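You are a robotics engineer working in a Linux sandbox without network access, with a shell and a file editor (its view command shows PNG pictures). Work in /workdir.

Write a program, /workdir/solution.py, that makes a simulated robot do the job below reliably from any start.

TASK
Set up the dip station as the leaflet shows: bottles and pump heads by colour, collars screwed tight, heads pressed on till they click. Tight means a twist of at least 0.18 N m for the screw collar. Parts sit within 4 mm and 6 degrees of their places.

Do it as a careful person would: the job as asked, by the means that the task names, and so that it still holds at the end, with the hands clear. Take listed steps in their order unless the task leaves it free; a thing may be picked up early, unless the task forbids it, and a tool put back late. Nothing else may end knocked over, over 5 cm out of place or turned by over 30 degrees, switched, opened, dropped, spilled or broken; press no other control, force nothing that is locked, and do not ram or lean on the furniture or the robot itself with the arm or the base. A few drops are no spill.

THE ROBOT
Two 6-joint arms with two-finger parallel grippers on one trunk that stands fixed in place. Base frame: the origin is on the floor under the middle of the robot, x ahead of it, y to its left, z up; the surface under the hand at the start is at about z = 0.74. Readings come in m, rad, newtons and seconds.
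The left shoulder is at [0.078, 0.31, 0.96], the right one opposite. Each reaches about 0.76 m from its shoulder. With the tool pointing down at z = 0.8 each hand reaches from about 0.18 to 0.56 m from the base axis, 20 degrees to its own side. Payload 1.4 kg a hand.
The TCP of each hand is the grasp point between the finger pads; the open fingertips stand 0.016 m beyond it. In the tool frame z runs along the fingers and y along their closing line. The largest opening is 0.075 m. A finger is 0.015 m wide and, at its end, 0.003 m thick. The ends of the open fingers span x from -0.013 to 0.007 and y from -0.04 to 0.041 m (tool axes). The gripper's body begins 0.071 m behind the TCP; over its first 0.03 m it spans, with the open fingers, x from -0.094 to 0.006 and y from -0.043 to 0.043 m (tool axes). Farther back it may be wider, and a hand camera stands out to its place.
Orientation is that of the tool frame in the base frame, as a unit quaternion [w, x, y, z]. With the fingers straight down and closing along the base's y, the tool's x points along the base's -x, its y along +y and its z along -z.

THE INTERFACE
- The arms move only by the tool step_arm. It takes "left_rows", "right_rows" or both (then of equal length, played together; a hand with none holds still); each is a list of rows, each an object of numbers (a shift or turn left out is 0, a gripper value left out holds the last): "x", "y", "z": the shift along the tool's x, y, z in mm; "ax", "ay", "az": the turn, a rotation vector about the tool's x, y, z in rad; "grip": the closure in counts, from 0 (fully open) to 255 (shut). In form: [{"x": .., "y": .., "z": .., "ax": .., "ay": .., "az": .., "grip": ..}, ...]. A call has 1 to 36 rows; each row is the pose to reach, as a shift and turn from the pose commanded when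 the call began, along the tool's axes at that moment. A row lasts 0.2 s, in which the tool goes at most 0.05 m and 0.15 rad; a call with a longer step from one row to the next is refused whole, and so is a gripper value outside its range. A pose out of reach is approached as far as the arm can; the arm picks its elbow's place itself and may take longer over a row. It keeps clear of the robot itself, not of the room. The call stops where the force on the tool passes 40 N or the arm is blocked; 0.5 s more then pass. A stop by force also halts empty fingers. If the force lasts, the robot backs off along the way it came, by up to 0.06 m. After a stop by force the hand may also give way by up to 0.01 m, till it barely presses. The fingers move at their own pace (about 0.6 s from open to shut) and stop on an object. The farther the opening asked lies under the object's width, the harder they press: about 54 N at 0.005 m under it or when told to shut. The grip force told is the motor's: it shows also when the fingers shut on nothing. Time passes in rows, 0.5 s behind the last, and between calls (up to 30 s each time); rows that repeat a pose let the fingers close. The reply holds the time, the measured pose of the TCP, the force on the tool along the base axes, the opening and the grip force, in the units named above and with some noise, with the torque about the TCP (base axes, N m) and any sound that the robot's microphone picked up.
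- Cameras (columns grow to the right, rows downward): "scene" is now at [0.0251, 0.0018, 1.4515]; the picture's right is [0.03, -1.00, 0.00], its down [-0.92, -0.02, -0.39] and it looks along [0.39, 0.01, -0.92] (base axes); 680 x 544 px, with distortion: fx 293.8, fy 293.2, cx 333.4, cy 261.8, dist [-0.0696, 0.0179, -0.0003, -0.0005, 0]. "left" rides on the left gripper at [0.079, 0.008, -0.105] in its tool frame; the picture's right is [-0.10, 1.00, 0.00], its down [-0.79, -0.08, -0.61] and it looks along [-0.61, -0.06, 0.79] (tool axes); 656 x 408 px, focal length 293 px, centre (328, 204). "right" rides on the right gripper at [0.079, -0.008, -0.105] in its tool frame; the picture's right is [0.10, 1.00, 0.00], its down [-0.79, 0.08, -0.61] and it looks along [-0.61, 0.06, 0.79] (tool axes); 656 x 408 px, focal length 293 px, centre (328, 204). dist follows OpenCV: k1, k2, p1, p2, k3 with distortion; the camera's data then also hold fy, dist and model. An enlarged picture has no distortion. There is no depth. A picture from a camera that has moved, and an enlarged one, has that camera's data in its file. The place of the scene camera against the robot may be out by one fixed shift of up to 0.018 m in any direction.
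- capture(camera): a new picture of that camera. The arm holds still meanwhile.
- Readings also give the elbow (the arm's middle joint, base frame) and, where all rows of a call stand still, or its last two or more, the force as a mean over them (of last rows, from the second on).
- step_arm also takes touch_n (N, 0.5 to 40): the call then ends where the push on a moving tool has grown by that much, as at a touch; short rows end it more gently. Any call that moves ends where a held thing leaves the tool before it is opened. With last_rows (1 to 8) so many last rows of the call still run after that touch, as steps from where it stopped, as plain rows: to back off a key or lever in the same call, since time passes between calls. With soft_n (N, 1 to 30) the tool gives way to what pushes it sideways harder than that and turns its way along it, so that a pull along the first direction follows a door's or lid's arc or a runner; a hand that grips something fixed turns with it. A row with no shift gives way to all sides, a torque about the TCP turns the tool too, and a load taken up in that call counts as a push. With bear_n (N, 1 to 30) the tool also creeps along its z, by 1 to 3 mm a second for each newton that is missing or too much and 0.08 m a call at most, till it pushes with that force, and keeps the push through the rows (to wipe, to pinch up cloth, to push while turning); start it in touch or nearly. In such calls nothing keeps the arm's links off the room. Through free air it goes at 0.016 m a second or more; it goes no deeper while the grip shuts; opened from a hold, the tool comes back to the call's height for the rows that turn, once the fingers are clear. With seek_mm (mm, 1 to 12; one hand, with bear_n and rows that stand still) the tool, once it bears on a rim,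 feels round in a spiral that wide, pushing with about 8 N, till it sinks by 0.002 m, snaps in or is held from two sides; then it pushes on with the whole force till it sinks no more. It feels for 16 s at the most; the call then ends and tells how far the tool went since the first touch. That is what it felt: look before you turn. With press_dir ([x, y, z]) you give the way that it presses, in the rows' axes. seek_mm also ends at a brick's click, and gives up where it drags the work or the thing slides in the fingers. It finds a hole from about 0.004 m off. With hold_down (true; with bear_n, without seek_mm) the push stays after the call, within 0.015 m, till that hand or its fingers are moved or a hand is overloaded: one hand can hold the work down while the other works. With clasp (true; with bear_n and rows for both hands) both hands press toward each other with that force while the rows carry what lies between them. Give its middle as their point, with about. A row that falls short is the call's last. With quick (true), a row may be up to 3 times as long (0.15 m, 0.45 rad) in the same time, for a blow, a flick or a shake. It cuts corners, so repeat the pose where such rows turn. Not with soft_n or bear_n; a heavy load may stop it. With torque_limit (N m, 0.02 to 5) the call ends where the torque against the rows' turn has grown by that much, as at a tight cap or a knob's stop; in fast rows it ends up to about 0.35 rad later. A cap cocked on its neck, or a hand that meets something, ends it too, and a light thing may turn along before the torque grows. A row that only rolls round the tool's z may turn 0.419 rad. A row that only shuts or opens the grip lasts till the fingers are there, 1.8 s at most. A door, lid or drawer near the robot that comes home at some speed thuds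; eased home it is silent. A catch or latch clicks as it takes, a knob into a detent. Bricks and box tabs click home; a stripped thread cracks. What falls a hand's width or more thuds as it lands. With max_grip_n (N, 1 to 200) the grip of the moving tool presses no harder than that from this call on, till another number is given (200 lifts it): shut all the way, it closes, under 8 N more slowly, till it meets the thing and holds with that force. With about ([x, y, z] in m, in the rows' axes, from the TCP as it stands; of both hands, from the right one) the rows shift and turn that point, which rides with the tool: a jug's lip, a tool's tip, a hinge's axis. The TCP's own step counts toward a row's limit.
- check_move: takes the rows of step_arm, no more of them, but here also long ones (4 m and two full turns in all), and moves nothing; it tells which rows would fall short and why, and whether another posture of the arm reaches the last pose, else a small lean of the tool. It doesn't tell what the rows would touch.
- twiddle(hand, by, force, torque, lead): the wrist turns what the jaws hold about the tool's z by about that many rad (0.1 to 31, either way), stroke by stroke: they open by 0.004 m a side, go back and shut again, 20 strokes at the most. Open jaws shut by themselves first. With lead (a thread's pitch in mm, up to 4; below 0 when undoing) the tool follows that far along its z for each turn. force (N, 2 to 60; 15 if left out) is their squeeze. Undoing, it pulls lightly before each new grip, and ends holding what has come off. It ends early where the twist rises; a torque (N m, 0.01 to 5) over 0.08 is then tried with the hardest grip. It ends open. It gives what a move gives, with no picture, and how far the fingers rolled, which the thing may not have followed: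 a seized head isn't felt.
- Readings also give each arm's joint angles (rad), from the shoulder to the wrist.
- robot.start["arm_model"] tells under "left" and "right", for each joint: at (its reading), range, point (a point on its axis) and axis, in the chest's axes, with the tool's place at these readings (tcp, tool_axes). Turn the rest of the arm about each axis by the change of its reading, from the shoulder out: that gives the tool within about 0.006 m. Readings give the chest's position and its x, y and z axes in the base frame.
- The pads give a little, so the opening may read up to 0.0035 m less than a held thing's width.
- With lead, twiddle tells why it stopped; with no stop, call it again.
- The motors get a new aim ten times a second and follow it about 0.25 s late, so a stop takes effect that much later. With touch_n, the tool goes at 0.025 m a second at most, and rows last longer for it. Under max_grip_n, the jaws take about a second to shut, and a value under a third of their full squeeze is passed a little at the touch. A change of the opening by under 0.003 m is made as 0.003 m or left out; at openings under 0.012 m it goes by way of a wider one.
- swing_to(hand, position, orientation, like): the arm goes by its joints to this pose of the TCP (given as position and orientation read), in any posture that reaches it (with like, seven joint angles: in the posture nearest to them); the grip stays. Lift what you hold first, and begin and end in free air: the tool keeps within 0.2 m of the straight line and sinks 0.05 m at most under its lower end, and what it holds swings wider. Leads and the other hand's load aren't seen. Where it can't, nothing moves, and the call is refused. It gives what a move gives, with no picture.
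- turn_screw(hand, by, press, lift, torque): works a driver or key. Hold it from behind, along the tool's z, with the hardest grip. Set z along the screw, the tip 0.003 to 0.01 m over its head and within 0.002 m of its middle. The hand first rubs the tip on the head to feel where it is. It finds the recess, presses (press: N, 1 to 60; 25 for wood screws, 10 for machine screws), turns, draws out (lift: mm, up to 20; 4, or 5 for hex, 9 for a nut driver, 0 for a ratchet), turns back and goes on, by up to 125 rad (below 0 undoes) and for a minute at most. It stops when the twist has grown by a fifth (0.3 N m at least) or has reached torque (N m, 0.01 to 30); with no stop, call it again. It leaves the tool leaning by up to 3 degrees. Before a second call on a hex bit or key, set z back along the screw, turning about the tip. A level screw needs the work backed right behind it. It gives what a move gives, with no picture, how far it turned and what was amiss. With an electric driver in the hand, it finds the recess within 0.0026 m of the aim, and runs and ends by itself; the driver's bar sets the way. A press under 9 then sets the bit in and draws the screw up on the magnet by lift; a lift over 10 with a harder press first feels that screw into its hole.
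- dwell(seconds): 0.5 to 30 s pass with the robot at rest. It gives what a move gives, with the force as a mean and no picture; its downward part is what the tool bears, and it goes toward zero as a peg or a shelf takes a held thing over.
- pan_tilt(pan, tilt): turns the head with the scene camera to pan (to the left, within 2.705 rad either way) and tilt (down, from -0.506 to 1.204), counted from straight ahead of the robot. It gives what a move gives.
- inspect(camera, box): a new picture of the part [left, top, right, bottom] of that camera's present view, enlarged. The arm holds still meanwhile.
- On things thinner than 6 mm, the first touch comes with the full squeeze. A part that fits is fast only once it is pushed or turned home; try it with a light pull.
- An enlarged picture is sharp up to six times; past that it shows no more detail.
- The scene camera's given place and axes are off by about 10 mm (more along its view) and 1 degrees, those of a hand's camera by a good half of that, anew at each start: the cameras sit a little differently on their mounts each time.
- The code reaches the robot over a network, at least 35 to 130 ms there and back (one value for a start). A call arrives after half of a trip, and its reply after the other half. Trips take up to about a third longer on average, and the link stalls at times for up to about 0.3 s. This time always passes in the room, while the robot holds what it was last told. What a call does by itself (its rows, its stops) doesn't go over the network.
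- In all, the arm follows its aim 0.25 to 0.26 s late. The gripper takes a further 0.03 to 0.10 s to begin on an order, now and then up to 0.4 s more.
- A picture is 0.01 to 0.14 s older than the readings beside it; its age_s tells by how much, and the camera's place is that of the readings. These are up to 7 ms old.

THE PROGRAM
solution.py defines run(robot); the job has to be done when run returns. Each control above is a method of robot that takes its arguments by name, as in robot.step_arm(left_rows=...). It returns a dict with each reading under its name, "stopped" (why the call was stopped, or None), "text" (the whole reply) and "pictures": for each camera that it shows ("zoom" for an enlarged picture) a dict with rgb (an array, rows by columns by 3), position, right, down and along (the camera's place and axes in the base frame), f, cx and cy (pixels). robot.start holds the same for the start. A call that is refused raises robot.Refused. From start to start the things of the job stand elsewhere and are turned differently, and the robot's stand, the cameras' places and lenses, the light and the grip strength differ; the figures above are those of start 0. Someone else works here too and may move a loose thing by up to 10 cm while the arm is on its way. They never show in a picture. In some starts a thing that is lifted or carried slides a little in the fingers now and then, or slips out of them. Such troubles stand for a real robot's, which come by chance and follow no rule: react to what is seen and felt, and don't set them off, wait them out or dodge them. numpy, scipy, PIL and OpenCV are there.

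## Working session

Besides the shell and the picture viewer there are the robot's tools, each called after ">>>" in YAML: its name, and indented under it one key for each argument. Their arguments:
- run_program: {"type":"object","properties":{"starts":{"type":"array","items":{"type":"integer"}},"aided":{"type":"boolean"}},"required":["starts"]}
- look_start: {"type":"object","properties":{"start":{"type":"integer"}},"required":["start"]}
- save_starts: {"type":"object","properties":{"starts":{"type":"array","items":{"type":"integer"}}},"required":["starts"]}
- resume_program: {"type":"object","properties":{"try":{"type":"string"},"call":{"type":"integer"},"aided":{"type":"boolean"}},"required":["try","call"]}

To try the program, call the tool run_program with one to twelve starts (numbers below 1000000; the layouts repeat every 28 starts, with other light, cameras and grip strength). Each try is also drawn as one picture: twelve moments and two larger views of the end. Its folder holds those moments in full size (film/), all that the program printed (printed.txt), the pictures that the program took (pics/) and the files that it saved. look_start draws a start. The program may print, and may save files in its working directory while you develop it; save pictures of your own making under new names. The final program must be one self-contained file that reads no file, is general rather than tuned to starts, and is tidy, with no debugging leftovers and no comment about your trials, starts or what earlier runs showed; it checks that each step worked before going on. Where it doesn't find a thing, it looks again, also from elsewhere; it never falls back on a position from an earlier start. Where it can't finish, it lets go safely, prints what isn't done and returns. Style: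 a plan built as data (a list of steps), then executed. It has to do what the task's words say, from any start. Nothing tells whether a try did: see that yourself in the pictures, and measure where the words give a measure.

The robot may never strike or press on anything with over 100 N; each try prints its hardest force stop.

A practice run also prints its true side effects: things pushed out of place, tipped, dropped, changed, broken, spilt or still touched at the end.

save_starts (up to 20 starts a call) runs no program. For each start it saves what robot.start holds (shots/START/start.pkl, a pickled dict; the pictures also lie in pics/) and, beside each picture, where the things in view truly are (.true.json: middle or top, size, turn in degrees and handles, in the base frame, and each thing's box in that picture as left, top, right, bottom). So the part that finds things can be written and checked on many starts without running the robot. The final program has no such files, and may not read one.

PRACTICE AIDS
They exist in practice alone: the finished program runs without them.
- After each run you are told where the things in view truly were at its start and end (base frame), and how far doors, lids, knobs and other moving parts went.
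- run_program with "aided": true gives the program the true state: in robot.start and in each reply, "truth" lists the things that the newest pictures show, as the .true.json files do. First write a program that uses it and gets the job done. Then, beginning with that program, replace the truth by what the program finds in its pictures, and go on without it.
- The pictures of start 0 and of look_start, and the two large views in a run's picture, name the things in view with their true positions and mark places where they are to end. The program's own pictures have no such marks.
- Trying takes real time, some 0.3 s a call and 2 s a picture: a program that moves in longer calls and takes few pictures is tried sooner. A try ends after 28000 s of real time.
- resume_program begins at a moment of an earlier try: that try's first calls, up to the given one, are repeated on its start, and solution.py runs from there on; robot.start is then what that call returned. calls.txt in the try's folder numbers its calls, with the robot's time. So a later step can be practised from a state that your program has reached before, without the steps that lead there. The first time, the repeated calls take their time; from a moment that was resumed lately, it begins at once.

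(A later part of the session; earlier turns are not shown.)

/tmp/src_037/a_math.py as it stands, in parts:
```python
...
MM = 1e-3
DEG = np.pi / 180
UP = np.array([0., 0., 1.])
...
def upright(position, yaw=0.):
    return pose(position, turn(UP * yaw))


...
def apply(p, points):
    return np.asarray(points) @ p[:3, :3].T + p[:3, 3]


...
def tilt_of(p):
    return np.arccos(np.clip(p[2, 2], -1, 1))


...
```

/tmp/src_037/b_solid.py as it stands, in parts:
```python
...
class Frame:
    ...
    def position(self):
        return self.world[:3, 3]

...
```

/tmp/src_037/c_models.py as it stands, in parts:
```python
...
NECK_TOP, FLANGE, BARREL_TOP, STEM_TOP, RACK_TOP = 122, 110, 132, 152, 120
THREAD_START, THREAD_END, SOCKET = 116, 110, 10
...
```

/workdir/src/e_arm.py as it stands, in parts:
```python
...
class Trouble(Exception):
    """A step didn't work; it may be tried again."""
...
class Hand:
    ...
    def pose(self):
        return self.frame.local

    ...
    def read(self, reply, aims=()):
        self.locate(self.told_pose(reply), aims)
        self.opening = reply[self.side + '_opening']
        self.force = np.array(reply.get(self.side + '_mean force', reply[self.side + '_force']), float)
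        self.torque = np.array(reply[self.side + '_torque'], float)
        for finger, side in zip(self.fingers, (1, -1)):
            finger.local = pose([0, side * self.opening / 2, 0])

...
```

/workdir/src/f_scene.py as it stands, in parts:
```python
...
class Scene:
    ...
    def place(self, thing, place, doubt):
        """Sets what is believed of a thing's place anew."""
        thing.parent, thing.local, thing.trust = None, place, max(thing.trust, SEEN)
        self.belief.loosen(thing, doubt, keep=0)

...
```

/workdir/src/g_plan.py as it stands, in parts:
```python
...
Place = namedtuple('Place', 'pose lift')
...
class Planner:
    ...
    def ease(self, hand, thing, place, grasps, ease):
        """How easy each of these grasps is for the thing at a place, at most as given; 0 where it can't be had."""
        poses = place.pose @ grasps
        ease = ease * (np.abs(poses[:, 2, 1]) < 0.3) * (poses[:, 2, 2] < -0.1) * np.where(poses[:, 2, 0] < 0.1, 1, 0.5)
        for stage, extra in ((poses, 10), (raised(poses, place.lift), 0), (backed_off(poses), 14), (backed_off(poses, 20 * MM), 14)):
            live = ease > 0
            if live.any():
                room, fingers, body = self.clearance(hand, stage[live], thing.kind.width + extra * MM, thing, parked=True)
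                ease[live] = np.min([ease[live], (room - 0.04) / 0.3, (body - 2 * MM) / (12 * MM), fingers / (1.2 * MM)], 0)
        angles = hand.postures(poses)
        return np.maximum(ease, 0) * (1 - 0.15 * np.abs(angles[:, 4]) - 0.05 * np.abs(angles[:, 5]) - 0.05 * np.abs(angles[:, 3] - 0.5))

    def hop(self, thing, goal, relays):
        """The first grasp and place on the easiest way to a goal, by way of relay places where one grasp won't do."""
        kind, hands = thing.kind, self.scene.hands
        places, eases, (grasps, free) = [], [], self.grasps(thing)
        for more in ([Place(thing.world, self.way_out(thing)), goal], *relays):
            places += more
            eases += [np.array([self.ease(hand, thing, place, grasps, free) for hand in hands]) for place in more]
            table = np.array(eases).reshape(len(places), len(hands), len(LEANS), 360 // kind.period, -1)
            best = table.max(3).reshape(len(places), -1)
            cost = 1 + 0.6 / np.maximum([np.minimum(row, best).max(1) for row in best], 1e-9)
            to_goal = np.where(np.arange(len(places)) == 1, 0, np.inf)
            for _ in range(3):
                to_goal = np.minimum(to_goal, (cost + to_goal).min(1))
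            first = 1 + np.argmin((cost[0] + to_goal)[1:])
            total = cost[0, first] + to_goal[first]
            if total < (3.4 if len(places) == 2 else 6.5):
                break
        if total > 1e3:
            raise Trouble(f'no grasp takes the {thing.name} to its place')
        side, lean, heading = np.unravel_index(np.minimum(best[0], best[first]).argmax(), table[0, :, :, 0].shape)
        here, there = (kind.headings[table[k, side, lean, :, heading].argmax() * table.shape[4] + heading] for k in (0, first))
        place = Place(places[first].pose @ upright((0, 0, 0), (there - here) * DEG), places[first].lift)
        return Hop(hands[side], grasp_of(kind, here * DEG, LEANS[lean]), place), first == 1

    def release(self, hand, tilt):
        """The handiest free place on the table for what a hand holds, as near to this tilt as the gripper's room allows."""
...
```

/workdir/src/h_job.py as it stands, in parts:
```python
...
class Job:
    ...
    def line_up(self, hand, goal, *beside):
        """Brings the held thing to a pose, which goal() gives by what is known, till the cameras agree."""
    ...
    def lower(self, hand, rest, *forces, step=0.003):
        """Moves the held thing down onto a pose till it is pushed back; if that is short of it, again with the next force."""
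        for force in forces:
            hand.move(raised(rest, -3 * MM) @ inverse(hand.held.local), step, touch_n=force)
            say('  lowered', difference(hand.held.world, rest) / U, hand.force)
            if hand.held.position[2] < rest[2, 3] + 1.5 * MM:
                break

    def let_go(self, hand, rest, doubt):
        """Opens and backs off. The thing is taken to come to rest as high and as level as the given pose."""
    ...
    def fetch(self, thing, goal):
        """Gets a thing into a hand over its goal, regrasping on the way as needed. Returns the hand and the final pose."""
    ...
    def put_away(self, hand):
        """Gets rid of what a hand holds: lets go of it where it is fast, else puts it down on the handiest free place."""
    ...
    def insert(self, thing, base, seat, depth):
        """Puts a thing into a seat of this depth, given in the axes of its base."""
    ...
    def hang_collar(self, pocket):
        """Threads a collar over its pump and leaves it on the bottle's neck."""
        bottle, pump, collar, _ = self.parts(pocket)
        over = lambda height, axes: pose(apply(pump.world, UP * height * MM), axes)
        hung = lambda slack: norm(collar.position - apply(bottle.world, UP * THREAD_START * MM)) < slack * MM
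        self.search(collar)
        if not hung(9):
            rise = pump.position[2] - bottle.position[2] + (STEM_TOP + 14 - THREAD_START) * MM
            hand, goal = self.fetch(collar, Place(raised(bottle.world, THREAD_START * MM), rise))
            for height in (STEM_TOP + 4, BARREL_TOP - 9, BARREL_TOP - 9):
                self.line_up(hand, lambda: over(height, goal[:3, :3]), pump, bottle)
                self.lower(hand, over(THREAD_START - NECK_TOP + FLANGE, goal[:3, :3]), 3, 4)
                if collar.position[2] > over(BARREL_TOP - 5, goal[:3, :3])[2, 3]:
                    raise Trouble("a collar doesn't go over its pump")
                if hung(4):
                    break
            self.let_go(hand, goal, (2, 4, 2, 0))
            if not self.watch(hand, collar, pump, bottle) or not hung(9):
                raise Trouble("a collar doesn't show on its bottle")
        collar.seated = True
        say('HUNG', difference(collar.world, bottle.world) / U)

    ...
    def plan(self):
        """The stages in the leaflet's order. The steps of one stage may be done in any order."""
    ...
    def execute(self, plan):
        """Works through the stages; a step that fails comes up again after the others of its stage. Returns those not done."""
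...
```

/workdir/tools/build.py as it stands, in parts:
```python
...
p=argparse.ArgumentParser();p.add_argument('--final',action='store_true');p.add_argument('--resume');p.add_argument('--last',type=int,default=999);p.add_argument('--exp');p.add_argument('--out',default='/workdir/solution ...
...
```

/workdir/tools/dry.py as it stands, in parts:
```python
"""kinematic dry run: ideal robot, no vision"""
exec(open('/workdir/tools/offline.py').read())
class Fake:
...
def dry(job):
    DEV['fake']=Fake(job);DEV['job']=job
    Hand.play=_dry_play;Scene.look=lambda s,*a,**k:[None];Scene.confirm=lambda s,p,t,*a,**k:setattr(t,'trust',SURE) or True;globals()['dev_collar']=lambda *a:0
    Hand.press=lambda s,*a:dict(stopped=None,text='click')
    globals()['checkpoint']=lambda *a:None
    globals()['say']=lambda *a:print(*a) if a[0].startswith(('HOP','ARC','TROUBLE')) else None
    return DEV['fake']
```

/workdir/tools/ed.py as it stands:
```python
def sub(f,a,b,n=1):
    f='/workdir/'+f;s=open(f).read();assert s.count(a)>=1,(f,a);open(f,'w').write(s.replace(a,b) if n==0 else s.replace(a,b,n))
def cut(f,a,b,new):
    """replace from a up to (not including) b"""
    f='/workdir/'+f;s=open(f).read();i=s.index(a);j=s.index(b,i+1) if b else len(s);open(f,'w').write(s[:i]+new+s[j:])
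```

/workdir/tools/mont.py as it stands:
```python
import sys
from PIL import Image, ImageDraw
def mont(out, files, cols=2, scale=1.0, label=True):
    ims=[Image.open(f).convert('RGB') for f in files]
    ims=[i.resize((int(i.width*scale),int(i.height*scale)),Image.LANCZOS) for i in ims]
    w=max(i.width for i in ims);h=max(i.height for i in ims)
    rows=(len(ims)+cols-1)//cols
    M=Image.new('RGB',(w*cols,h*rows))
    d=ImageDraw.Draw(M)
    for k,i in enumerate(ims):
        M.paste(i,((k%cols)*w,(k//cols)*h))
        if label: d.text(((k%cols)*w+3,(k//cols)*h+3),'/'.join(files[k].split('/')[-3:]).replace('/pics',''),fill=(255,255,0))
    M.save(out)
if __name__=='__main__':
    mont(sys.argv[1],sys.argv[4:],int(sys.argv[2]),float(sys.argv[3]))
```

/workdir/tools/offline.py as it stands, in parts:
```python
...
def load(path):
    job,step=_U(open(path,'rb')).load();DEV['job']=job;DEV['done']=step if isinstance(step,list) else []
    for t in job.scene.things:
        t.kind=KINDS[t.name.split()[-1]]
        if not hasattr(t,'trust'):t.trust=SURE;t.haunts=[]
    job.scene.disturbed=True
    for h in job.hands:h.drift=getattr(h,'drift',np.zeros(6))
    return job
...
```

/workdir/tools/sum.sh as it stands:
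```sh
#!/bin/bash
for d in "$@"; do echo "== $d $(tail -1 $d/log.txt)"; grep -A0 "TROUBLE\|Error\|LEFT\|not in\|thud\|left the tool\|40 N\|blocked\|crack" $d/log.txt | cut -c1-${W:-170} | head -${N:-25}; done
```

```bash
cd /workdir; cat > /tmp/e1.py <<'E'
import sys;sys.path.insert(0,'/workdir/tools')
from ed import *
H='src/h_job.py';F='src/f_scene.py';G='src/g_plan.py';A='src/e_arm.py'
sub(G," * (poses[:, 2, 2] < -0.1) * np.where(poses[:, 2, 0] < 0.1, 1, 0.5)"," * (poses[:, 2, 2] < -0.1)")
sub(G,'''            eases += [np.array([self.ease(hand, thing, place, grasps, free) for hand in hands]) for place in more]
''','''            for place in more:
                forward = ((place.pose @ grasps)[:, 2, 0] < 0.1) | (tilt_of(place.pose) > 30 * DEG)
                eases.append([self.ease(hand, thing, place, grasps, free * forward) for hand in hands])
''')
cut(H,"            for height in (STEM_TOP + 4, BARREL","            self.let_go(hand, goal, (2, 4",'''            threaded = lambda: collar.position[2] < apply(pump.world, UP * (BARREL_TOP - 5) * MM)[2]
            for attempt in range(4):
                self.line_up(hand, lambda: over(BARREL_TOP - 12 if threaded() else STEM_TOP + 4, goal[:3, :3]), pump, bottle)
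                self.lower(hand, over(THREAD_START - NECK_TOP + FLANGE, goal[:3, :3]), 3, 4)
                if hung(4) or threaded() and attempt:
                    break
            else:
                raise Trouble("a collar doesn't go over its pump")
''')
E
python /tmp/e1.py && python tools/build.py && cat > /tmp/t.py <<'E'
exec(open('/workdir/tools/dry.py').read())
job=load('/workdir/runs/037_start2/ck_0032.pkl');F=dry(job);t=time.time();print(job.execute(job.plan()),time.time()-t)
for name,tilt in (('heads',0),('pumps',90),('collars',0),('bottles',0)):
    job=load('/workdir/runs/037_start2/ck_0032.pkl');F=dry(job)
    th=getattr(job.scene,name);th=th['red'] if isinstance(th,dict) else th[0]
    hand,goal=job.fetch(th,Place(upright((.5,-.05,.9)),.01));t=time.time();p=job.planner.release(hand,tilt*DEG);print(name,p.pose[:3,3],tilt_of(p.pose)/DEG,time.time()-t);job.put_away(hand)
E
python /tmp/t.py 2>&1 | tail -32
```

```text
1987 lines
HOP pan left lean 30 True [560.2   1.9 745.9] tilt 0>0
HOP yellow bottle left lean 60 True [627.9   3.8 745.9] tilt 0>0
HOP red bottle left lean 50 True [625.4  88.8 745.9] tilt 0>0
HOP green bottle left lean 60 True [630.3 -81.1 745.9] tilt 0>0
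HOP pump right lean 70 True [625.5  89.1 757.9] tilt 0>0
HOP pump right lean 60 True [628.    4.1 757.9] tilt 0>0
HOP pump right lean 50 True [630.3 -81.1 757.9] tilt 0>0
HOP collar left lean 40 True [625.5  89.1 861.9] tilt 0>0
ARC left 50.0 35.0 -65.0
HOP collar right lean 40 False [440. -60. 740.] tilt 0>0
HOP collar left lean 50 True [628.    4.1 861.9] tilt 0>0
ARC right 50.0 55.0 -14.999999999999998
HOP collar right lean 40 True [630.3 -81.1 861.9] tilt 0>0
ARC right 50.0 75.0 -24.999999999999996
HOP yellow head right lean 20 False [440.  60. 740.] tilt 0>0
HOP yellow head left lean 50 True [628.    4.1 907.9] tilt 0>0
HOP red head left lean 50 True [625.4  89.  907.9] tilt 0>0
HOP green head right lean 40 True [630.3 -81.2 907.9] tilt 0>0
[] 22.476532459259033
HOP red head right lean 20 True [500. -50. 900.] tilt 0>0
heads [ 0.3 -0.1  0.7] 0.00041126906629722804 0.15385007858276367
HOP pump right lean 50 True [500. -50. 900.] tilt 0>0
pumps [ 0.3 -0.2  0.7] 89.99203163106054 0.09233403205871582
HOP collar right lean 30 True [500. -50. 900.] tilt 0>0
collars [ 0.4 -0.1  0.7] 0.0018238893262372841 0.14565587043762207
HOP red bottle left lean 60 True [500. -50. 900.] tilt 0>0
bottles [ 0.3 -0.1  0.7] 0.0028231615826462865 0.11899304389953613
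```

>>> run_program:
  starts: [2,5,0,3,8,9]
  aided: true

```text
start 2: the program ran to its end; ended at 1419 s after 918 calls; force stops 0; side effects: none; picture: runs/041_start2/film.png
truly, at the start (base frame, m): drip pan middle [0.362, 0.149, 0.752], turned -72.0 degrees; red dip bottle middle [0.533, 0.301, 0.801], turned -105.0 degrees; pump middle [0.628, -0.24, 0.826], turned -90.0 degrees; yellow dip bottle middle [0.571, 0.2, 0.801], turned -102.0 degrees; pump middle [0.628, -0.3, 0.826], turned -90.0 degrees; green dip bottle middle [0.46, 0.419, 0.801], turned -87.0 degrees; pump middle [0.628, -0.36, 0.826], turned -90.0 degrees; screw collar middle [0.431, -0.076, 0.749], turned -68.0 degrees; red pump head middle [0.352, -0.194, 0.752], turned 152.0 degrees; screw collar middle [0.554, -0.251, 0.749], turned -76.0 degrees; yellow pump head middle [0.433, -0.328, 0.752], turned 175.0 degrees; screw collar middle [0.53, -0.329, 0.749], turned -89.0 degrees; green pump head middle [0.417, -0.175, 0.752], turned -176.0 degrees
truly, at the end (base frame, m): drip pan middle [0.539, 0.0, 0.758], turned -90.0 degrees; red dip bottle middle [0.608, 0.084, 0.807], turned -90.0 degrees; pump middle [0.607, 0.085, 0.834], turned -68.0 degrees; yellow dip bottle middle [0.608, 0.0, 0.807], turned -91.0 degrees; pump middle [0.607, 0.0, 0.834], turned -55.0 degrees; green dip bottle middle [0.608, -0.086, 0.807], turned -90.0 degrees; pump middle [0.608, -0.086, 0.834], turned -79.0 degrees; screw collar middle [0.608, 0.084, 0.865], turned -63.0 degrees; red pump head middle [0.591, 0.085, 0.913], turned -91.0 degrees; screw collar middle [0.608, 0.0, 0.865], turned -44.0 degrees; yellow pump head middle [0.591, 0.0, 0.912], turned -91.0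 degrees; screw collar middle [0.608, -0.086, 0.865], turned -130.0 degrees; green pump head middle [0.592, -0.086, 0.912], turned -90.0 degrees; leaflet middle [0.763, 0.174, 0.873], turned -89.0 degrees
put the left bottle into its pocket: the red bottle slipped out of the fingers
left: 0

start 5: the program ran to its end; ended at 1348 s after 879 calls; force stops 0; side effects: none; picture: runs/041_start5/film.png
truly, at the start (base frame, m): drip pan middle [0.381, 0.24, 0.752], turned -94.0 degrees; red dip bottle middle [0.556, 0.313, 0.801], turned -92.0 degrees; pump middle [0.628, -0.24, 0.826], turned -90.0 degrees; yellow dip bottle middle [0.538, 0.24, 0.801], turned -106.0 degrees; pump middle [0.628, -0.3, 0.826], turned -90.0 degrees; green dip bottle middle [0.471, 0.397, 0.801], turned -76.0 degrees; pump middle [0.628, -0.36, 0.826], turned -90.0 degrees; screw collar middle [0.508, -0.179, 0.749], turned -108.0 degrees; red pump head middle [0.356, -0.151, 0.752], turned 165.0 degrees; screw collar middle [0.562, -0.272, 0.749], turned -104.0 degrees; yellow pump head middle [0.345, -0.252, 0.752], turned -156.0 degrees; screw collar middle [0.561, -0.377, 0.749], turned -77.0 degrees; green pump head middle [0.442, -0.04, 0.752], turned -141.0 degrees
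truly, at the end (base frame, m): drip pan middle [0.539, 0.0, 0.758], turned -90.0 degrees; red dip bottle middle [0.608, 0.084, 0.807], turned -90.0 degrees; pump middle [0.608, 0.085, 0.834], turned -60.0 degrees; yellow dip bottle middle [0.608, 0.0, 0.807], turned -90.0 degrees; pump middle [0.608, 0.0, 0.834], turned -86.0 degrees; green dip bottle middle [0.608, -0.085, 0.807], turned -90.0 degrees; pump middle [0.608, -0.085, 0.834], turned -79.0 degrees; screw collar middle [0.608, -0.085, 0.865], turned -159.0 degrees; red pump head middle [0.591, 0.085, 0.912], turned -91.0 degrees; screw collar middle [0.608, 0.084, 0.865], turned -85.0 degrees; yellow pump head middle [0.592, 0.0, 0.912], turned -91.0 degrees; screw collar middle [0.608, 0.0, 0.865], turned -52.0 degrees; green pump head middle [0.591, -0.085, 0.912], turned -91.0 degrees; leaflet middle [0.745, 0.317, 0.873], turned -84.0 degrees
left: 0

start 0: the program ran to its end; ended at 1628 s after 1100 calls; force stops 0; side effects: none; picture: runs/041_start0/film.png
truly, at the start (base frame, m): drip pan middle [0.38, 0.172, 0.752], turned -61.0 degrees; red dip bottle middle [0.68, 0.226, 0.801], turned -93.0 degrees; pump middle [0.628, -0.24, 0.826], turned -90.0 degrees; yellow dip bottle middle [0.525, 0.213, 0.801], turned -97.0 degrees; pump middle [0.628, -0.3, 0.826], turned -90.0 degrees; green dip bottle middle [0.627, 0.407, 0.801], turned -46.0 degrees; pump middle [0.628, -0.36, 0.826], turned -90.0 degrees; screw collar middle [0.56, -0.216, 0.749], turned -94.0 degrees; red pump head middle [0.343, -0.15, 0.752], turned 172.0 degrees; screw collar middle [0.484, -0.251, 0.749], turned -95.0 degrees; yellow pump head middle [0.335, -0.29, 0.752], turned -168.0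 degrees; screw collar middle [0.56, -0.371, 0.749], turned -85.0 degrees; green pump head middle [0.42, -0.017, 0.752], turned -151.0 degrees
truly, at the end (base frame, m): drip pan middle [0.54, 0.0, 0.758], turned -90.0 degrees; red dip bottle middle [0.608, 0.085, 0.807], turned -91.0 degrees; pump middle [0.608, 0.085, 0.834], turned -49.0 degrees; yellow dip bottle middle [0.607, 0.0, 0.807], turned -90.0 degrees; pump middle [0.607, 0.0, 0.834], turned -60.0 degrees; green dip bottle middle [0.608, -0.086, 0.807], turned -90.0 degrees; pump middle [0.608, -0.086, 0.834], turned -77.0 degrees; screw collar middle [0.608, 0.085, 0.865], turned -73.0 degrees; red pump head middle [0.591, 0.085, 0.912], turned -90.0 degrees; screw collar middle [0.608, -0.086, 0.865], turned -72.0 degrees; yellow pump head middle [0.591, 0.0, 0.912], turned -90.0 degrees; screw collar middle [0.607, 0.0, 0.865], turned -73.0 degrees; green pump head middle [0.591, -0.086, 0.913], turned -90.0 degrees
screw a collar onto the middle bottle: the collar isn't where it was
press the head onto the middle pump: the yellow head doesn't click on
press the head onto the middle pump: the yellow head doesn't click on
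left: 0

start 3: the program ran to its end; ended at 1510 s after 919 calls; force stops 0; side effects: none; picture: runs/041_start3/film.png
truly, at the start (base frame, m): drip pan middle [0.405, 0.263, 0.752], turned -78.0 degrees; red dip bottle middle [0.645, 0.315, 0.801], turned -88.0 degrees; pump middle [0.628, -0.24, 0.826], turned -90.0 degrees; yellow dip bottle middle [0.535, 0.241, 0.801], turned -68.0 degrees; pump middle [0.628, -0.3, 0.826], turned -90.0 degrees; green dip bottle middle [0.499, 0.411, 0.801], turned -95.0 degrees; pump middle [0.628, -0.36, 0.826], turned -90.0 degrees; screw collar middle [0.525, -0.2, 0.749], turned -119.0 degrees; red pump head middle [0.329, -0.181, 0.752], turned 167.0 degrees; screw collar middle [0.495, -0.274, 0.749], turned -79.0 degrees; yellow pump head middle [0.441, -0.348, 0.752], turned -146.0 degrees; screw collar middle [0.539, -0.37, 0.749], turned -53.0 degrees; green pump head middle [0.342, -0.038, 0.752], turned -168.0 degrees
truly, at the end (base frame, m): drip pan middle [0.54, 0.0, 0.758], turned -90.0 degrees; red dip bottle middle [0.607, 0.085, 0.807], turned -90.0 degrees; pump middle [0.608, 0.085, 0.834], turned -66.0 degrees; yellow dip bottle middle [0.608, 0.0, 0.807], turned -90.0 degrees; pump middle [0.608, 0.0, 0.834], turned -69.0 degrees; green dip bottle middle [0.608, -0.086, 0.807], turned 90.0 degrees; pump middle [0.608, -0.086, 0.834], turned -57.0 degrees; screw collar middle [0.608, -0.086, 0.865], turned -141.0 degrees; red pump head middle [0.591, 0.085, 0.912], turned -90.0 degrees; screw collar middle [0.607, 0.085, 0.865], turned -42.0 degrees; yellow pump head middle [0.591, 0.0, 0.913], turned -90.0 degrees; screw collar middle [0.608, 0.0, 0.865], turned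 -46.0 degrees; green pump head middle [0.591, -0.085, 0.913], turned -90.0 degrees
put the right bottle into its pocket: the green bottle slipped out of the fingers
left: 0

start 8: the program ran to its end; ended at 1540 s after 872 calls; force stops 0; side effects: none; picture: runs/041_start8/film.png
truly, at the start (base frame, m): drip pan middle [0.412, 0.22, 0.752], turned -83.0 degrees; red dip bottle middle [0.686, 0.201, 0.801], turned -87.0 degrees; pump middle [0.628, -0.24, 0.826], turned -90.0 degrees; yellow dip bottle middle [0.535, 0.243, 0.801], turned -69.0 degrees; pump middle [0.628, -0.3, 0.826], turned -90.0 degrees; green dip bottle middle [0.584, 0.395, 0.801], turned -70.0 degrees; pump middle [0.628, -0.36, 0.826], turned -90.0 degrees; screw collar middle [0.516, -0.211, 0.749], turned -64.0 degrees; red pump head middle [0.367, -0.214, 0.752], turned -147.0 degrees; screw collar middle [0.538, -0.275, 0.749], turned -88.0 degrees; yellow pump head middle [0.467, -0.4, 0.752], turned 169.0 degrees; screw collar middle [0.555, -0.394, 0.749], turned -90.0 degrees; green pump head middle [0.445, -0.068, 0.752], turned -151.0 degrees
truly, at the end (base frame, m): drip pan middle [0.54, 0.0, 0.758], turned -90.0 degrees; red dip bottle middle [0.608, 0.085, 0.807], turned 89.0 degrees; pump middle [0.608, 0.085, 0.834], turned -59.0 degrees; yellow dip bottle middle [0.608, 0.0, 0.807], turned -90.0 degrees; pump middle [0.608, 0.0, 0.834], turned -61.0 degrees; green dip bottle middle [0.608, -0.085, 0.807], turned -90.0 degrees; pump middle [0.609, -0.085, 0.834], turned -71.0 degrees; screw collar middle [0.608, 0.085, 0.865], turned -45.0 degrees; screw collar middle [0.608, -0.085, 0.865], turned -78.0 degrees; yellow pump head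 middle [0.592, 0.0, 0.912], turned -90.0 degrees; screw collar middle [0.608, 0.0, 0.865], turned -98.0 degrees; green pump head middle [0.592, -0.085, 0.912], turned -90.0 degrees; leaflet middle [0.843, 0.333, 0.873], turned -92.0 degrees
put the left bottle into its pocket: the red bottle slipped out of the fingers
screw a collar onto the middle bottle: the collar slipped out of the fingers
press the head onto the left pump: the red head isn't where it was
press the head onto the left pump: no grasp takes the red head to its place
press the head onto the left pump: no grasp takes the red head to its place
press the head onto the left pump: no grasp takes the red head to its place
press the head onto the left pump: no grasp takes the red head to its place
press the head onto the left pump: no grasp takes the red head to its place
press the head onto the left pump: no grasp takes the red head to its place
left: 2

start 9: the program ran to its end; ended at 78 s after 48 calls; force stops 0; side effects: none; picture: runs/041_start9/film.png
truly, at the start (base frame, m): drip pan middle [0.354, 0.173, 0.752], turned -53.0 degrees; red dip bottle middle [0.654, 0.244, 0.801], turned -97.0 degrees; pump middle [0.628, -0.24, 0.826], turned -90.0 degrees; yellow dip bottle middle [0.555, 0.226, 0.801], turned -95.0 degrees; pump middle [0.628, -0.3, 0.826], turned -90.0 degrees; green dip bottle middle [0.478, 0.392, 0.801], turned -93.0 degrees; pump middle [0.628, -0.36, 0.826], turned -90.0 degrees; screw collar middle [0.55, -0.21, 0.749], turned -69.0 degrees; red pump head middle [0.379, -0.275, 0.752], turned 165.0 degrees; screw collar middle [0.487, -0.268, 0.749], turned -110.0 degrees; yellow pump head middle [0.385, -0.371, 0.752], turned 166.0 degrees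; screw collar middle [0.529, -0.39, 0.749], turned -117.0 degrees; green pump head middle [0.368, -0.087, 0.752], turned -158.0 degrees
truly, at the end (base frame, m): drip pan middle [0.354, 0.173, 0.752], turned -53.0 degrees; red dip bottle middle [0.654, 0.244, 0.801], turned -97.0 degrees; pump middle [0.628, -0.24, 0.826], turned -90.0 degrees; yellow dip bottle middle [0.555, 0.226, 0.801], turned -95.0 degrees; pump middle [0.628, -0.3, 0.826], turned -90.0 degrees; green dip bottle middle [0.478, 0.392, 0.801], turned -93.0 degrees; pump middle [0.628, -0.36, 0.826], turned -90.0 degrees; screw collar middle [0.55, -0.21, 0.749], turned -69.0 degrees; red pump head middle [0.379, -0.275, 0.752], turned 165.0 degrees; screw collar middle [0.487, -0.268, 0.749], turned -110.0 degrees; yellow pump head middle [0.385, -0.371, 0.752], turned 166.0 degrees; screw collar middle [0.529, -0.39, 0.749], turned -117.0 degrees; green pump head middle [0.368, -0.087, 0.752], turned -158.0 degrees; leaflet middle [0.808, 0.234, 0.873], turned -87.0 degrees
put the drip pan into its recess: no grasp takes the pan to its place
put the drip pan into its recess: no grasp takes the pan to its place
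put the drip pan into its recess: no grasp takes the pan to its place
put the drip pan into its recess: no grasp takes the pan to its place
put the drip pan into its recess: no grasp takes the pan to its place
put the drip pan into its recess: no grasp takes the pan to its place
put the drip pan into its recess: no grasp takes the pan to its place
left: 14
```

```bash
cd /workdir; tools/sum.sh runs/041_start{2,5,0,3,8}; cut -c1-170 runs/041_start9/log.txt | grep -v "  look" | head -40
```

```text
== runs/041_start2 [918 1419s] END
[59 88s]   not in [ 0.4 -3.7  3.6 -1.8  0.4 -0. ]
--
[76 111s]   not in [ 0.5 -4.1  3.9 -1.8  0.6 -0. ]
--
[143 224s]    robot: left stopped in row 6 (left hand): the held thing left the tool; the commanded pose is now the measured one 
[143 224s] TROUBLE the red bottle slipped out of the fingers
--
[918 1419s] LEFT []
== runs/041_start5 [879 1348s] END
[879 1348s] LEFT []
== runs/041_start0 [1100 1628s] END
[58 106s]   not in [ 0.5 -5.8 -0.4  0.6 -0.1  0.1]
--
[430 708s] TROUBLE the collar isn't where it was
--
[861 1319s] TROUBLE the yellow head doesn't click on
--
[1049 1563s] TROUBLE the yellow head doesn't click on
--
[1100 1628s] LEFT []
== runs/041_start3 [919 1509s] END
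[64 115s]   not in [-0.4 -4.6  4.6 -2.3 -0.3  0.4]
--
[79 150s]   not in [ 3.7 -0.2  6.2 -0.1 -5.1  0.5]
--
[175 309s]    robot: left stopped in row 12 (left hand): the held thing left the tool; the commanded pose is now the measured one 
[175 309s] TROUBLE the green bottle slipped out of the fingers
--
[239 418s]   not in [ 2.8  1.4  3.2 -0.2 -0.7 -0.1]
--
[919 1509s] LEFT []
== runs/041_start8 [872 1540s] END
[122 189s]    robot: left stopped in row 7 (left hand): the held thing left the tool; the commanded pose is now the measured one 
[122 189s] TROUBLE the red bottle slipped out of the fingers
--
[476 772s]    robot: right stopped in row 15 (right hand): the held thing left the tool; the commanded pose is now the measured one 
[476 772s] TROUBLE the collar slipped out of the fingers
--
[822 1334s] TROUBLE the red head isn't where it was
--
[858 1390s] TROUBLE no grasp takes the red head to its place
--
[860 1417s] TROUBLE no grasp takes the red head to its place
--
[862 1441s] TROUBLE no grasp takes the red head to its place
--
[864 1465s] TROUBLE no grasp takes the red head to its place
--
[866 1488s] TROUBLE no grasp takes the red head to its place
--
[868 1513s] TROUBLE no grasp takes the red head to its place
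--
[872 1540s] LEFT ['press the head onto the left pump', 'take the hands clear']
[0 0s] STEP 0 check the left camera
[6 5s] STEP 1 check the right camera
[12 9s] STEP 2 find the parts
[16 16s]   found station 0.66 370 w0.63 m0.92 g0.90 s0.94 [0. 0. 0. 0. 0. 0.]  1.2s
[16 16s]   found rack 0.59 107 w0.48 m0.83 g0.76 s0.89 [  20.4 -298.8   -0.     0.     0.    -0.1]  0.9s
[16 16s]   found yellow bottle 0.74 73 w0.69 m0.81 g0.82 s0.91 [-51.4 226.1   0.    0.   -0.   -4.1] err [1.6 0.1 0. ] yaw 0.9 tilt 0 0.7s
[16 16s]   found green bottle 0.87 156 w0.84 m0.87 g0.95 s1.00 [-129.1  392.     0.     0.    -0.    86.8] err [0.9 0.  0. ] yaw -0.2 tilt 0 0.7s
[16 16s]   found collar 1.00 36 w1.00 m1.00 g0.96 s1.00 [-119.6 -269.7   -0.     0.     0.     1.2] err [ 1.4 -1.7  0. ] yaw 6.2 tilt 0 0.2s
[16 16s]   found collar 1.00 32 w1.00 m0.99 g0.92 s1.00 [ -57.2 -210.6   -0.     0.     0.     1.2] err [ 0.8 -0.6  0. ] yaw -4.8 tilt 0 0.3s
[16 16s]   found collar 0.97 31 w0.92 m0.99 g0.97 s1.00 [ -77.5 -391.9   -0.     0.     0.     1.1] err [ 1.5 -1.9  0. ] yaw -1.9 tilt 0 0.3s
[16 16s]   found red head 0.81 35 w0.79 m0.97 g0.80 s1.00 [-232.3 -294.2   -0.     0.     0.  -106.6] err [ 1.3 -3.5 -0.5] yaw -1.6 tilt 0 0.6s
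[16 16s]   found yellow head 0.81 39 w0.72 m0.90 g0.84 s1.00 [-225.  -392.3   -0.     0.     0.  -103. ] err [ 1.7 -5.3 -0.5] yaw 1.0 tilt 0 0.5s
[16 16s]   found green head 0.88 43 w0.86 m0.97 g0.92 s1.00 [-232.6 -104.2   -0.     0.     0.   -67.8] err [ 1.2 -2.  -0.5] yaw 0.2 tilt 0 0.5s
[18 26s]   found red bottle 0.86 99 w0.80 m0.91 g0.71 s0.83 [ 47.5 244.3   0.    0.   -0.   -7. ] err [1.5 0.2 0. ] yaw 0.0 tilt 0 0.7s
[20 31s]   found pan 0.75 53 w0.75 m0.98 g0.94 s0.84 [109.6 331.8   0.    0.   -0.    2.7] err [363.6 158.8   0. ] yaw -34.3 tilt 0 0.7s
[32 52s] STEP 3 put the drip pan into its recess
[32 52s] TROUBLE no grasp takes the pan to its place
[34 56s] STEP 3 put the drip pan into its recess
[34 56s] TROUBLE no grasp takes the pan to its place
[36 59s] STEP 3 put the drip pan into its recess
[36 59s] TROUBLE no grasp takes the pan to its place
[38 62s] STEP 3 put the drip pan into its recess
[38 62s] TROUBLE no grasp takes the pan to its place
[40 66s] STEP 3 put the drip pan into its recess
[40 66s] TROUBLE no grasp takes the pan to its place
[42 69s] STEP 3 put the drip pan into its recess
[42 69s] TROUBLE no grasp takes the pan to its place
[44 72s] STEP 3 put the drip pan into its recess
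[44 72s] TROUBLE no grasp takes the pan to its place
[46 75s] STEP 16 take the hands clear
[48 78s] LEFT ['put the drip pan into its recess', 'put the middle bottle into its pocket', 'put the left bottle into its pocket', 'put the right bottle into its pocket',
[48 78s] END
```

```bash
cd /workdir; python tools/mont.py /tmp/m.jpg 2 0.6 runs/041_start9/ov_0016_l.jpg runs/041_start9/ov_0014_l.jpg runs/041_start9/ov_0020_l.jpg runs/041_start9/ov_0022_r.jpg; grep -n "  look" runs/041_start9/log.txt | head -10 | cut -c1-130; n=$(grep -n "red head isn't" runs/041_start8/log.txt | head -1| cut -d: -f1); sed -n "$((n-8)),$((n+12))p" runs/041_start8/log.txt | cut -c1-165; grep "found red head\|red head'" runs/041_start8/log.txt | cut -c1-170
```

```text
14:[18 26s]   look left  0.72 945 [-1.  -0.6 -1.5 -0.1  0.1  0.1]  0.4s
16:[20 31s]   look left  0.70 707 [ 0.2 -0.5  0.9 -0.1 -0.4  0.3]  0.2s
18:[22 35s]   look left  0.78 696 [ 1.2 -0.1 -0.9  0.   0.   0.1]  0.3s
19:[24 38s]   look left  0.73 744 [ 1.1  0.9 -1.7 -0.4  0.1 -0. ]  0.3s
20:[26 42s]   look right  0.72 1154 [-13.5   8.9   5.5   3.   -4.   -0.9] ['pan'] 1.1s
21:[28 45s]   look right  0.74 1149 [-2.7 -3.8 -0.7  0.2 -0.3 -0.1]  0.3s
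22:[30 48s]   look right  0.74 1078 [ 0.  -0.2  0.8  0.3 -0.2  0.2]  0.3s
23:[32 52s]   look right  0.77 1113 [ 0.7  0.1 -0.   0.3  0.  -0. ]  0.3s
39:[48 78s]   look right  0.76 945 [-0.9 -0.2 -0.4  0.4  0.1 -0. ]  0.2s
[818 1322s]   look left zoom 0.87 842 [ 0.4  0.1 -0.2  0.1 -0.1 -0. ]  0.4s
[818 1322s]   confirm yellow head True 0.83 197 w0.79 m0.96  moved [-0.1  0.2  0.   0.2  0.9  0.5] err [-0.3  0.6  0.5] yaw 0.1 tilt 1
[818 1322s] HEAD [ -0.4  -0.3 -10.    0.2   0.9   0.1]
[818 1322s] STEP 14 press the head onto the left pump
[818 1322s] HOP red head left lean 40 True [616.3  60.4 908.3] tilt 0>0
[820 1328s]   look right  0.74 431 [-1.2 -0.  -0.   0.1  0.1  0.1]  0.3s
[822 1334s]   look left  0.85 223 [-1.1 -0.1 -0.   0.2 -0.  -0.2]  0.1s
[822 1334s]   confirm red head False 0.00 0 w0.00 m0.00  moved [0. 0. 0. 0. 0. 0.] err [-77.5  15.7  -0.3] yaw 18.0 tilt 0
[822 1334s] TROUBLE the red head isn't where it was
[824 1337s] STEP 15 press the head onto the right pump
[824 1337s] HOP green head right lean 40 True [ 609.1 -109.1  908.3] tilt 0>0
[826 1343s]   found red head 0.94 16 w0.81 m0.87 g0.87 s1.00 [-149.2 -241.6   13.2  -55.2  -72.2   63.5] err [  3.7 -27.   -1.4] yaw 138.5 tilt 0 0.8s
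[826 1343s]   look left  0.65 459 [-0.2 -0.2 -0.6 -0.2  0.1  0.2] ['red head'] 1.1s
[828 1350s]   found red head 0.60 35 w0.47 m0.87 g0.89 s1.00 [-159.8 -248.5   24.   153.8  -92.7    0.4] err [-3.4 -3.1  0.3] yaw 75.4 tilt 0 0.8s
[828 1350s]   look right  0.83 1163 [-0.3  0.5 -0.  -0.1 -0.   0.2] ['red head'] 1.3s
[828 1350s]   confirm green head True 0.85 80 w0.83 m0.98  moved [-0.  0. -0. -0. -0. -0.] err [-0.5 -1.  -0.2] yaw 0.1 tilt 0
[832 1356s]   look right  0.88 963 [-0.2 -0.4 -0.2 -0.1 -0.2  0.2]  0.5s
[832 1356s]   confirm green head True 0.67 81 w0.72 m0.88  moved [-0. -0. -0.  0.  0. -0.] err [-0.5 -1.  -0.2] yaw 0.0 tilt 0
[833 1358s]   gripped 28.799999999999997 [ 2.2 -0.2 -1.3 -0.4 -0.5  0. ] [-0.8 -0.   1.9]
[835 1360s]   look left  0.72 453 [ 0.8  0.7 -0.9  0.  -0.1  0. ]  0.3s
[836 1360s]   look right  0.82 1228 [-0.1 -0.7  0.   0.  -0.   0.3]  0.6s
[16 18s]   found red head 0.96 45 w0.90 m0.94 g0.86 s1.00 [-232.6 -229.    -0.     0.    -0.   -56.1] err [-0.8 -1.4 -0.5] yaw 0.9 tilt 0 0.6s
[826 1343s]   found red head 0.94 16 w0.81 m0.87 g0.87 s1.00 [-149.2 -241.6   13.2  -55.2  -72.2   63.5] err [  3.7 -27.   -1.4] yaw 138.5 tilt 0 0.8s
[826 1343s]   look left  0.65 459 [-0.2 -0.2 -0.6 -0.2  0.1  0.2] ['red head'] 1.1s
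[828 1350s]   found red head 0.60 35 w0.47 m0.87 g0.89 s1.00 [-159.8 -248.5   24.   153.8  -92.7    0.4] err [-3.4 -3.1  0.3] yaw 75.4 tilt 0 0.8s
[828 1350s]   look right  0.83 1163 [-0.3  0.5 -0.  -0.1 -0.   0.2] ['red head'] 1.3sTraceback (most recent call last):
  File "/workdir/tools/mont.py", line 15, in <module>
    mont(sys.argv[1],sys.argv[4:],int(sys.argv[2]),float(sys.argv[3]))
    ~~~~^^^^^^^^^^^^^^^^^^^^^^^^^^^^^^^^^^^^^^^^^^^^^^^^^^^^^^^^^^^^^^
  File "/workdir/tools/mont.py", line 4, in mont
    ims=[Image.open(f).convert('RGB') for f in files]
         ~~~~~~~~~~^^^
    fp = builtins.open(filename, "rb")
FileNotFoundError: [Errno 2] No such file or directory: 'runs/041_start9/ov_0014_l.jpg'
```

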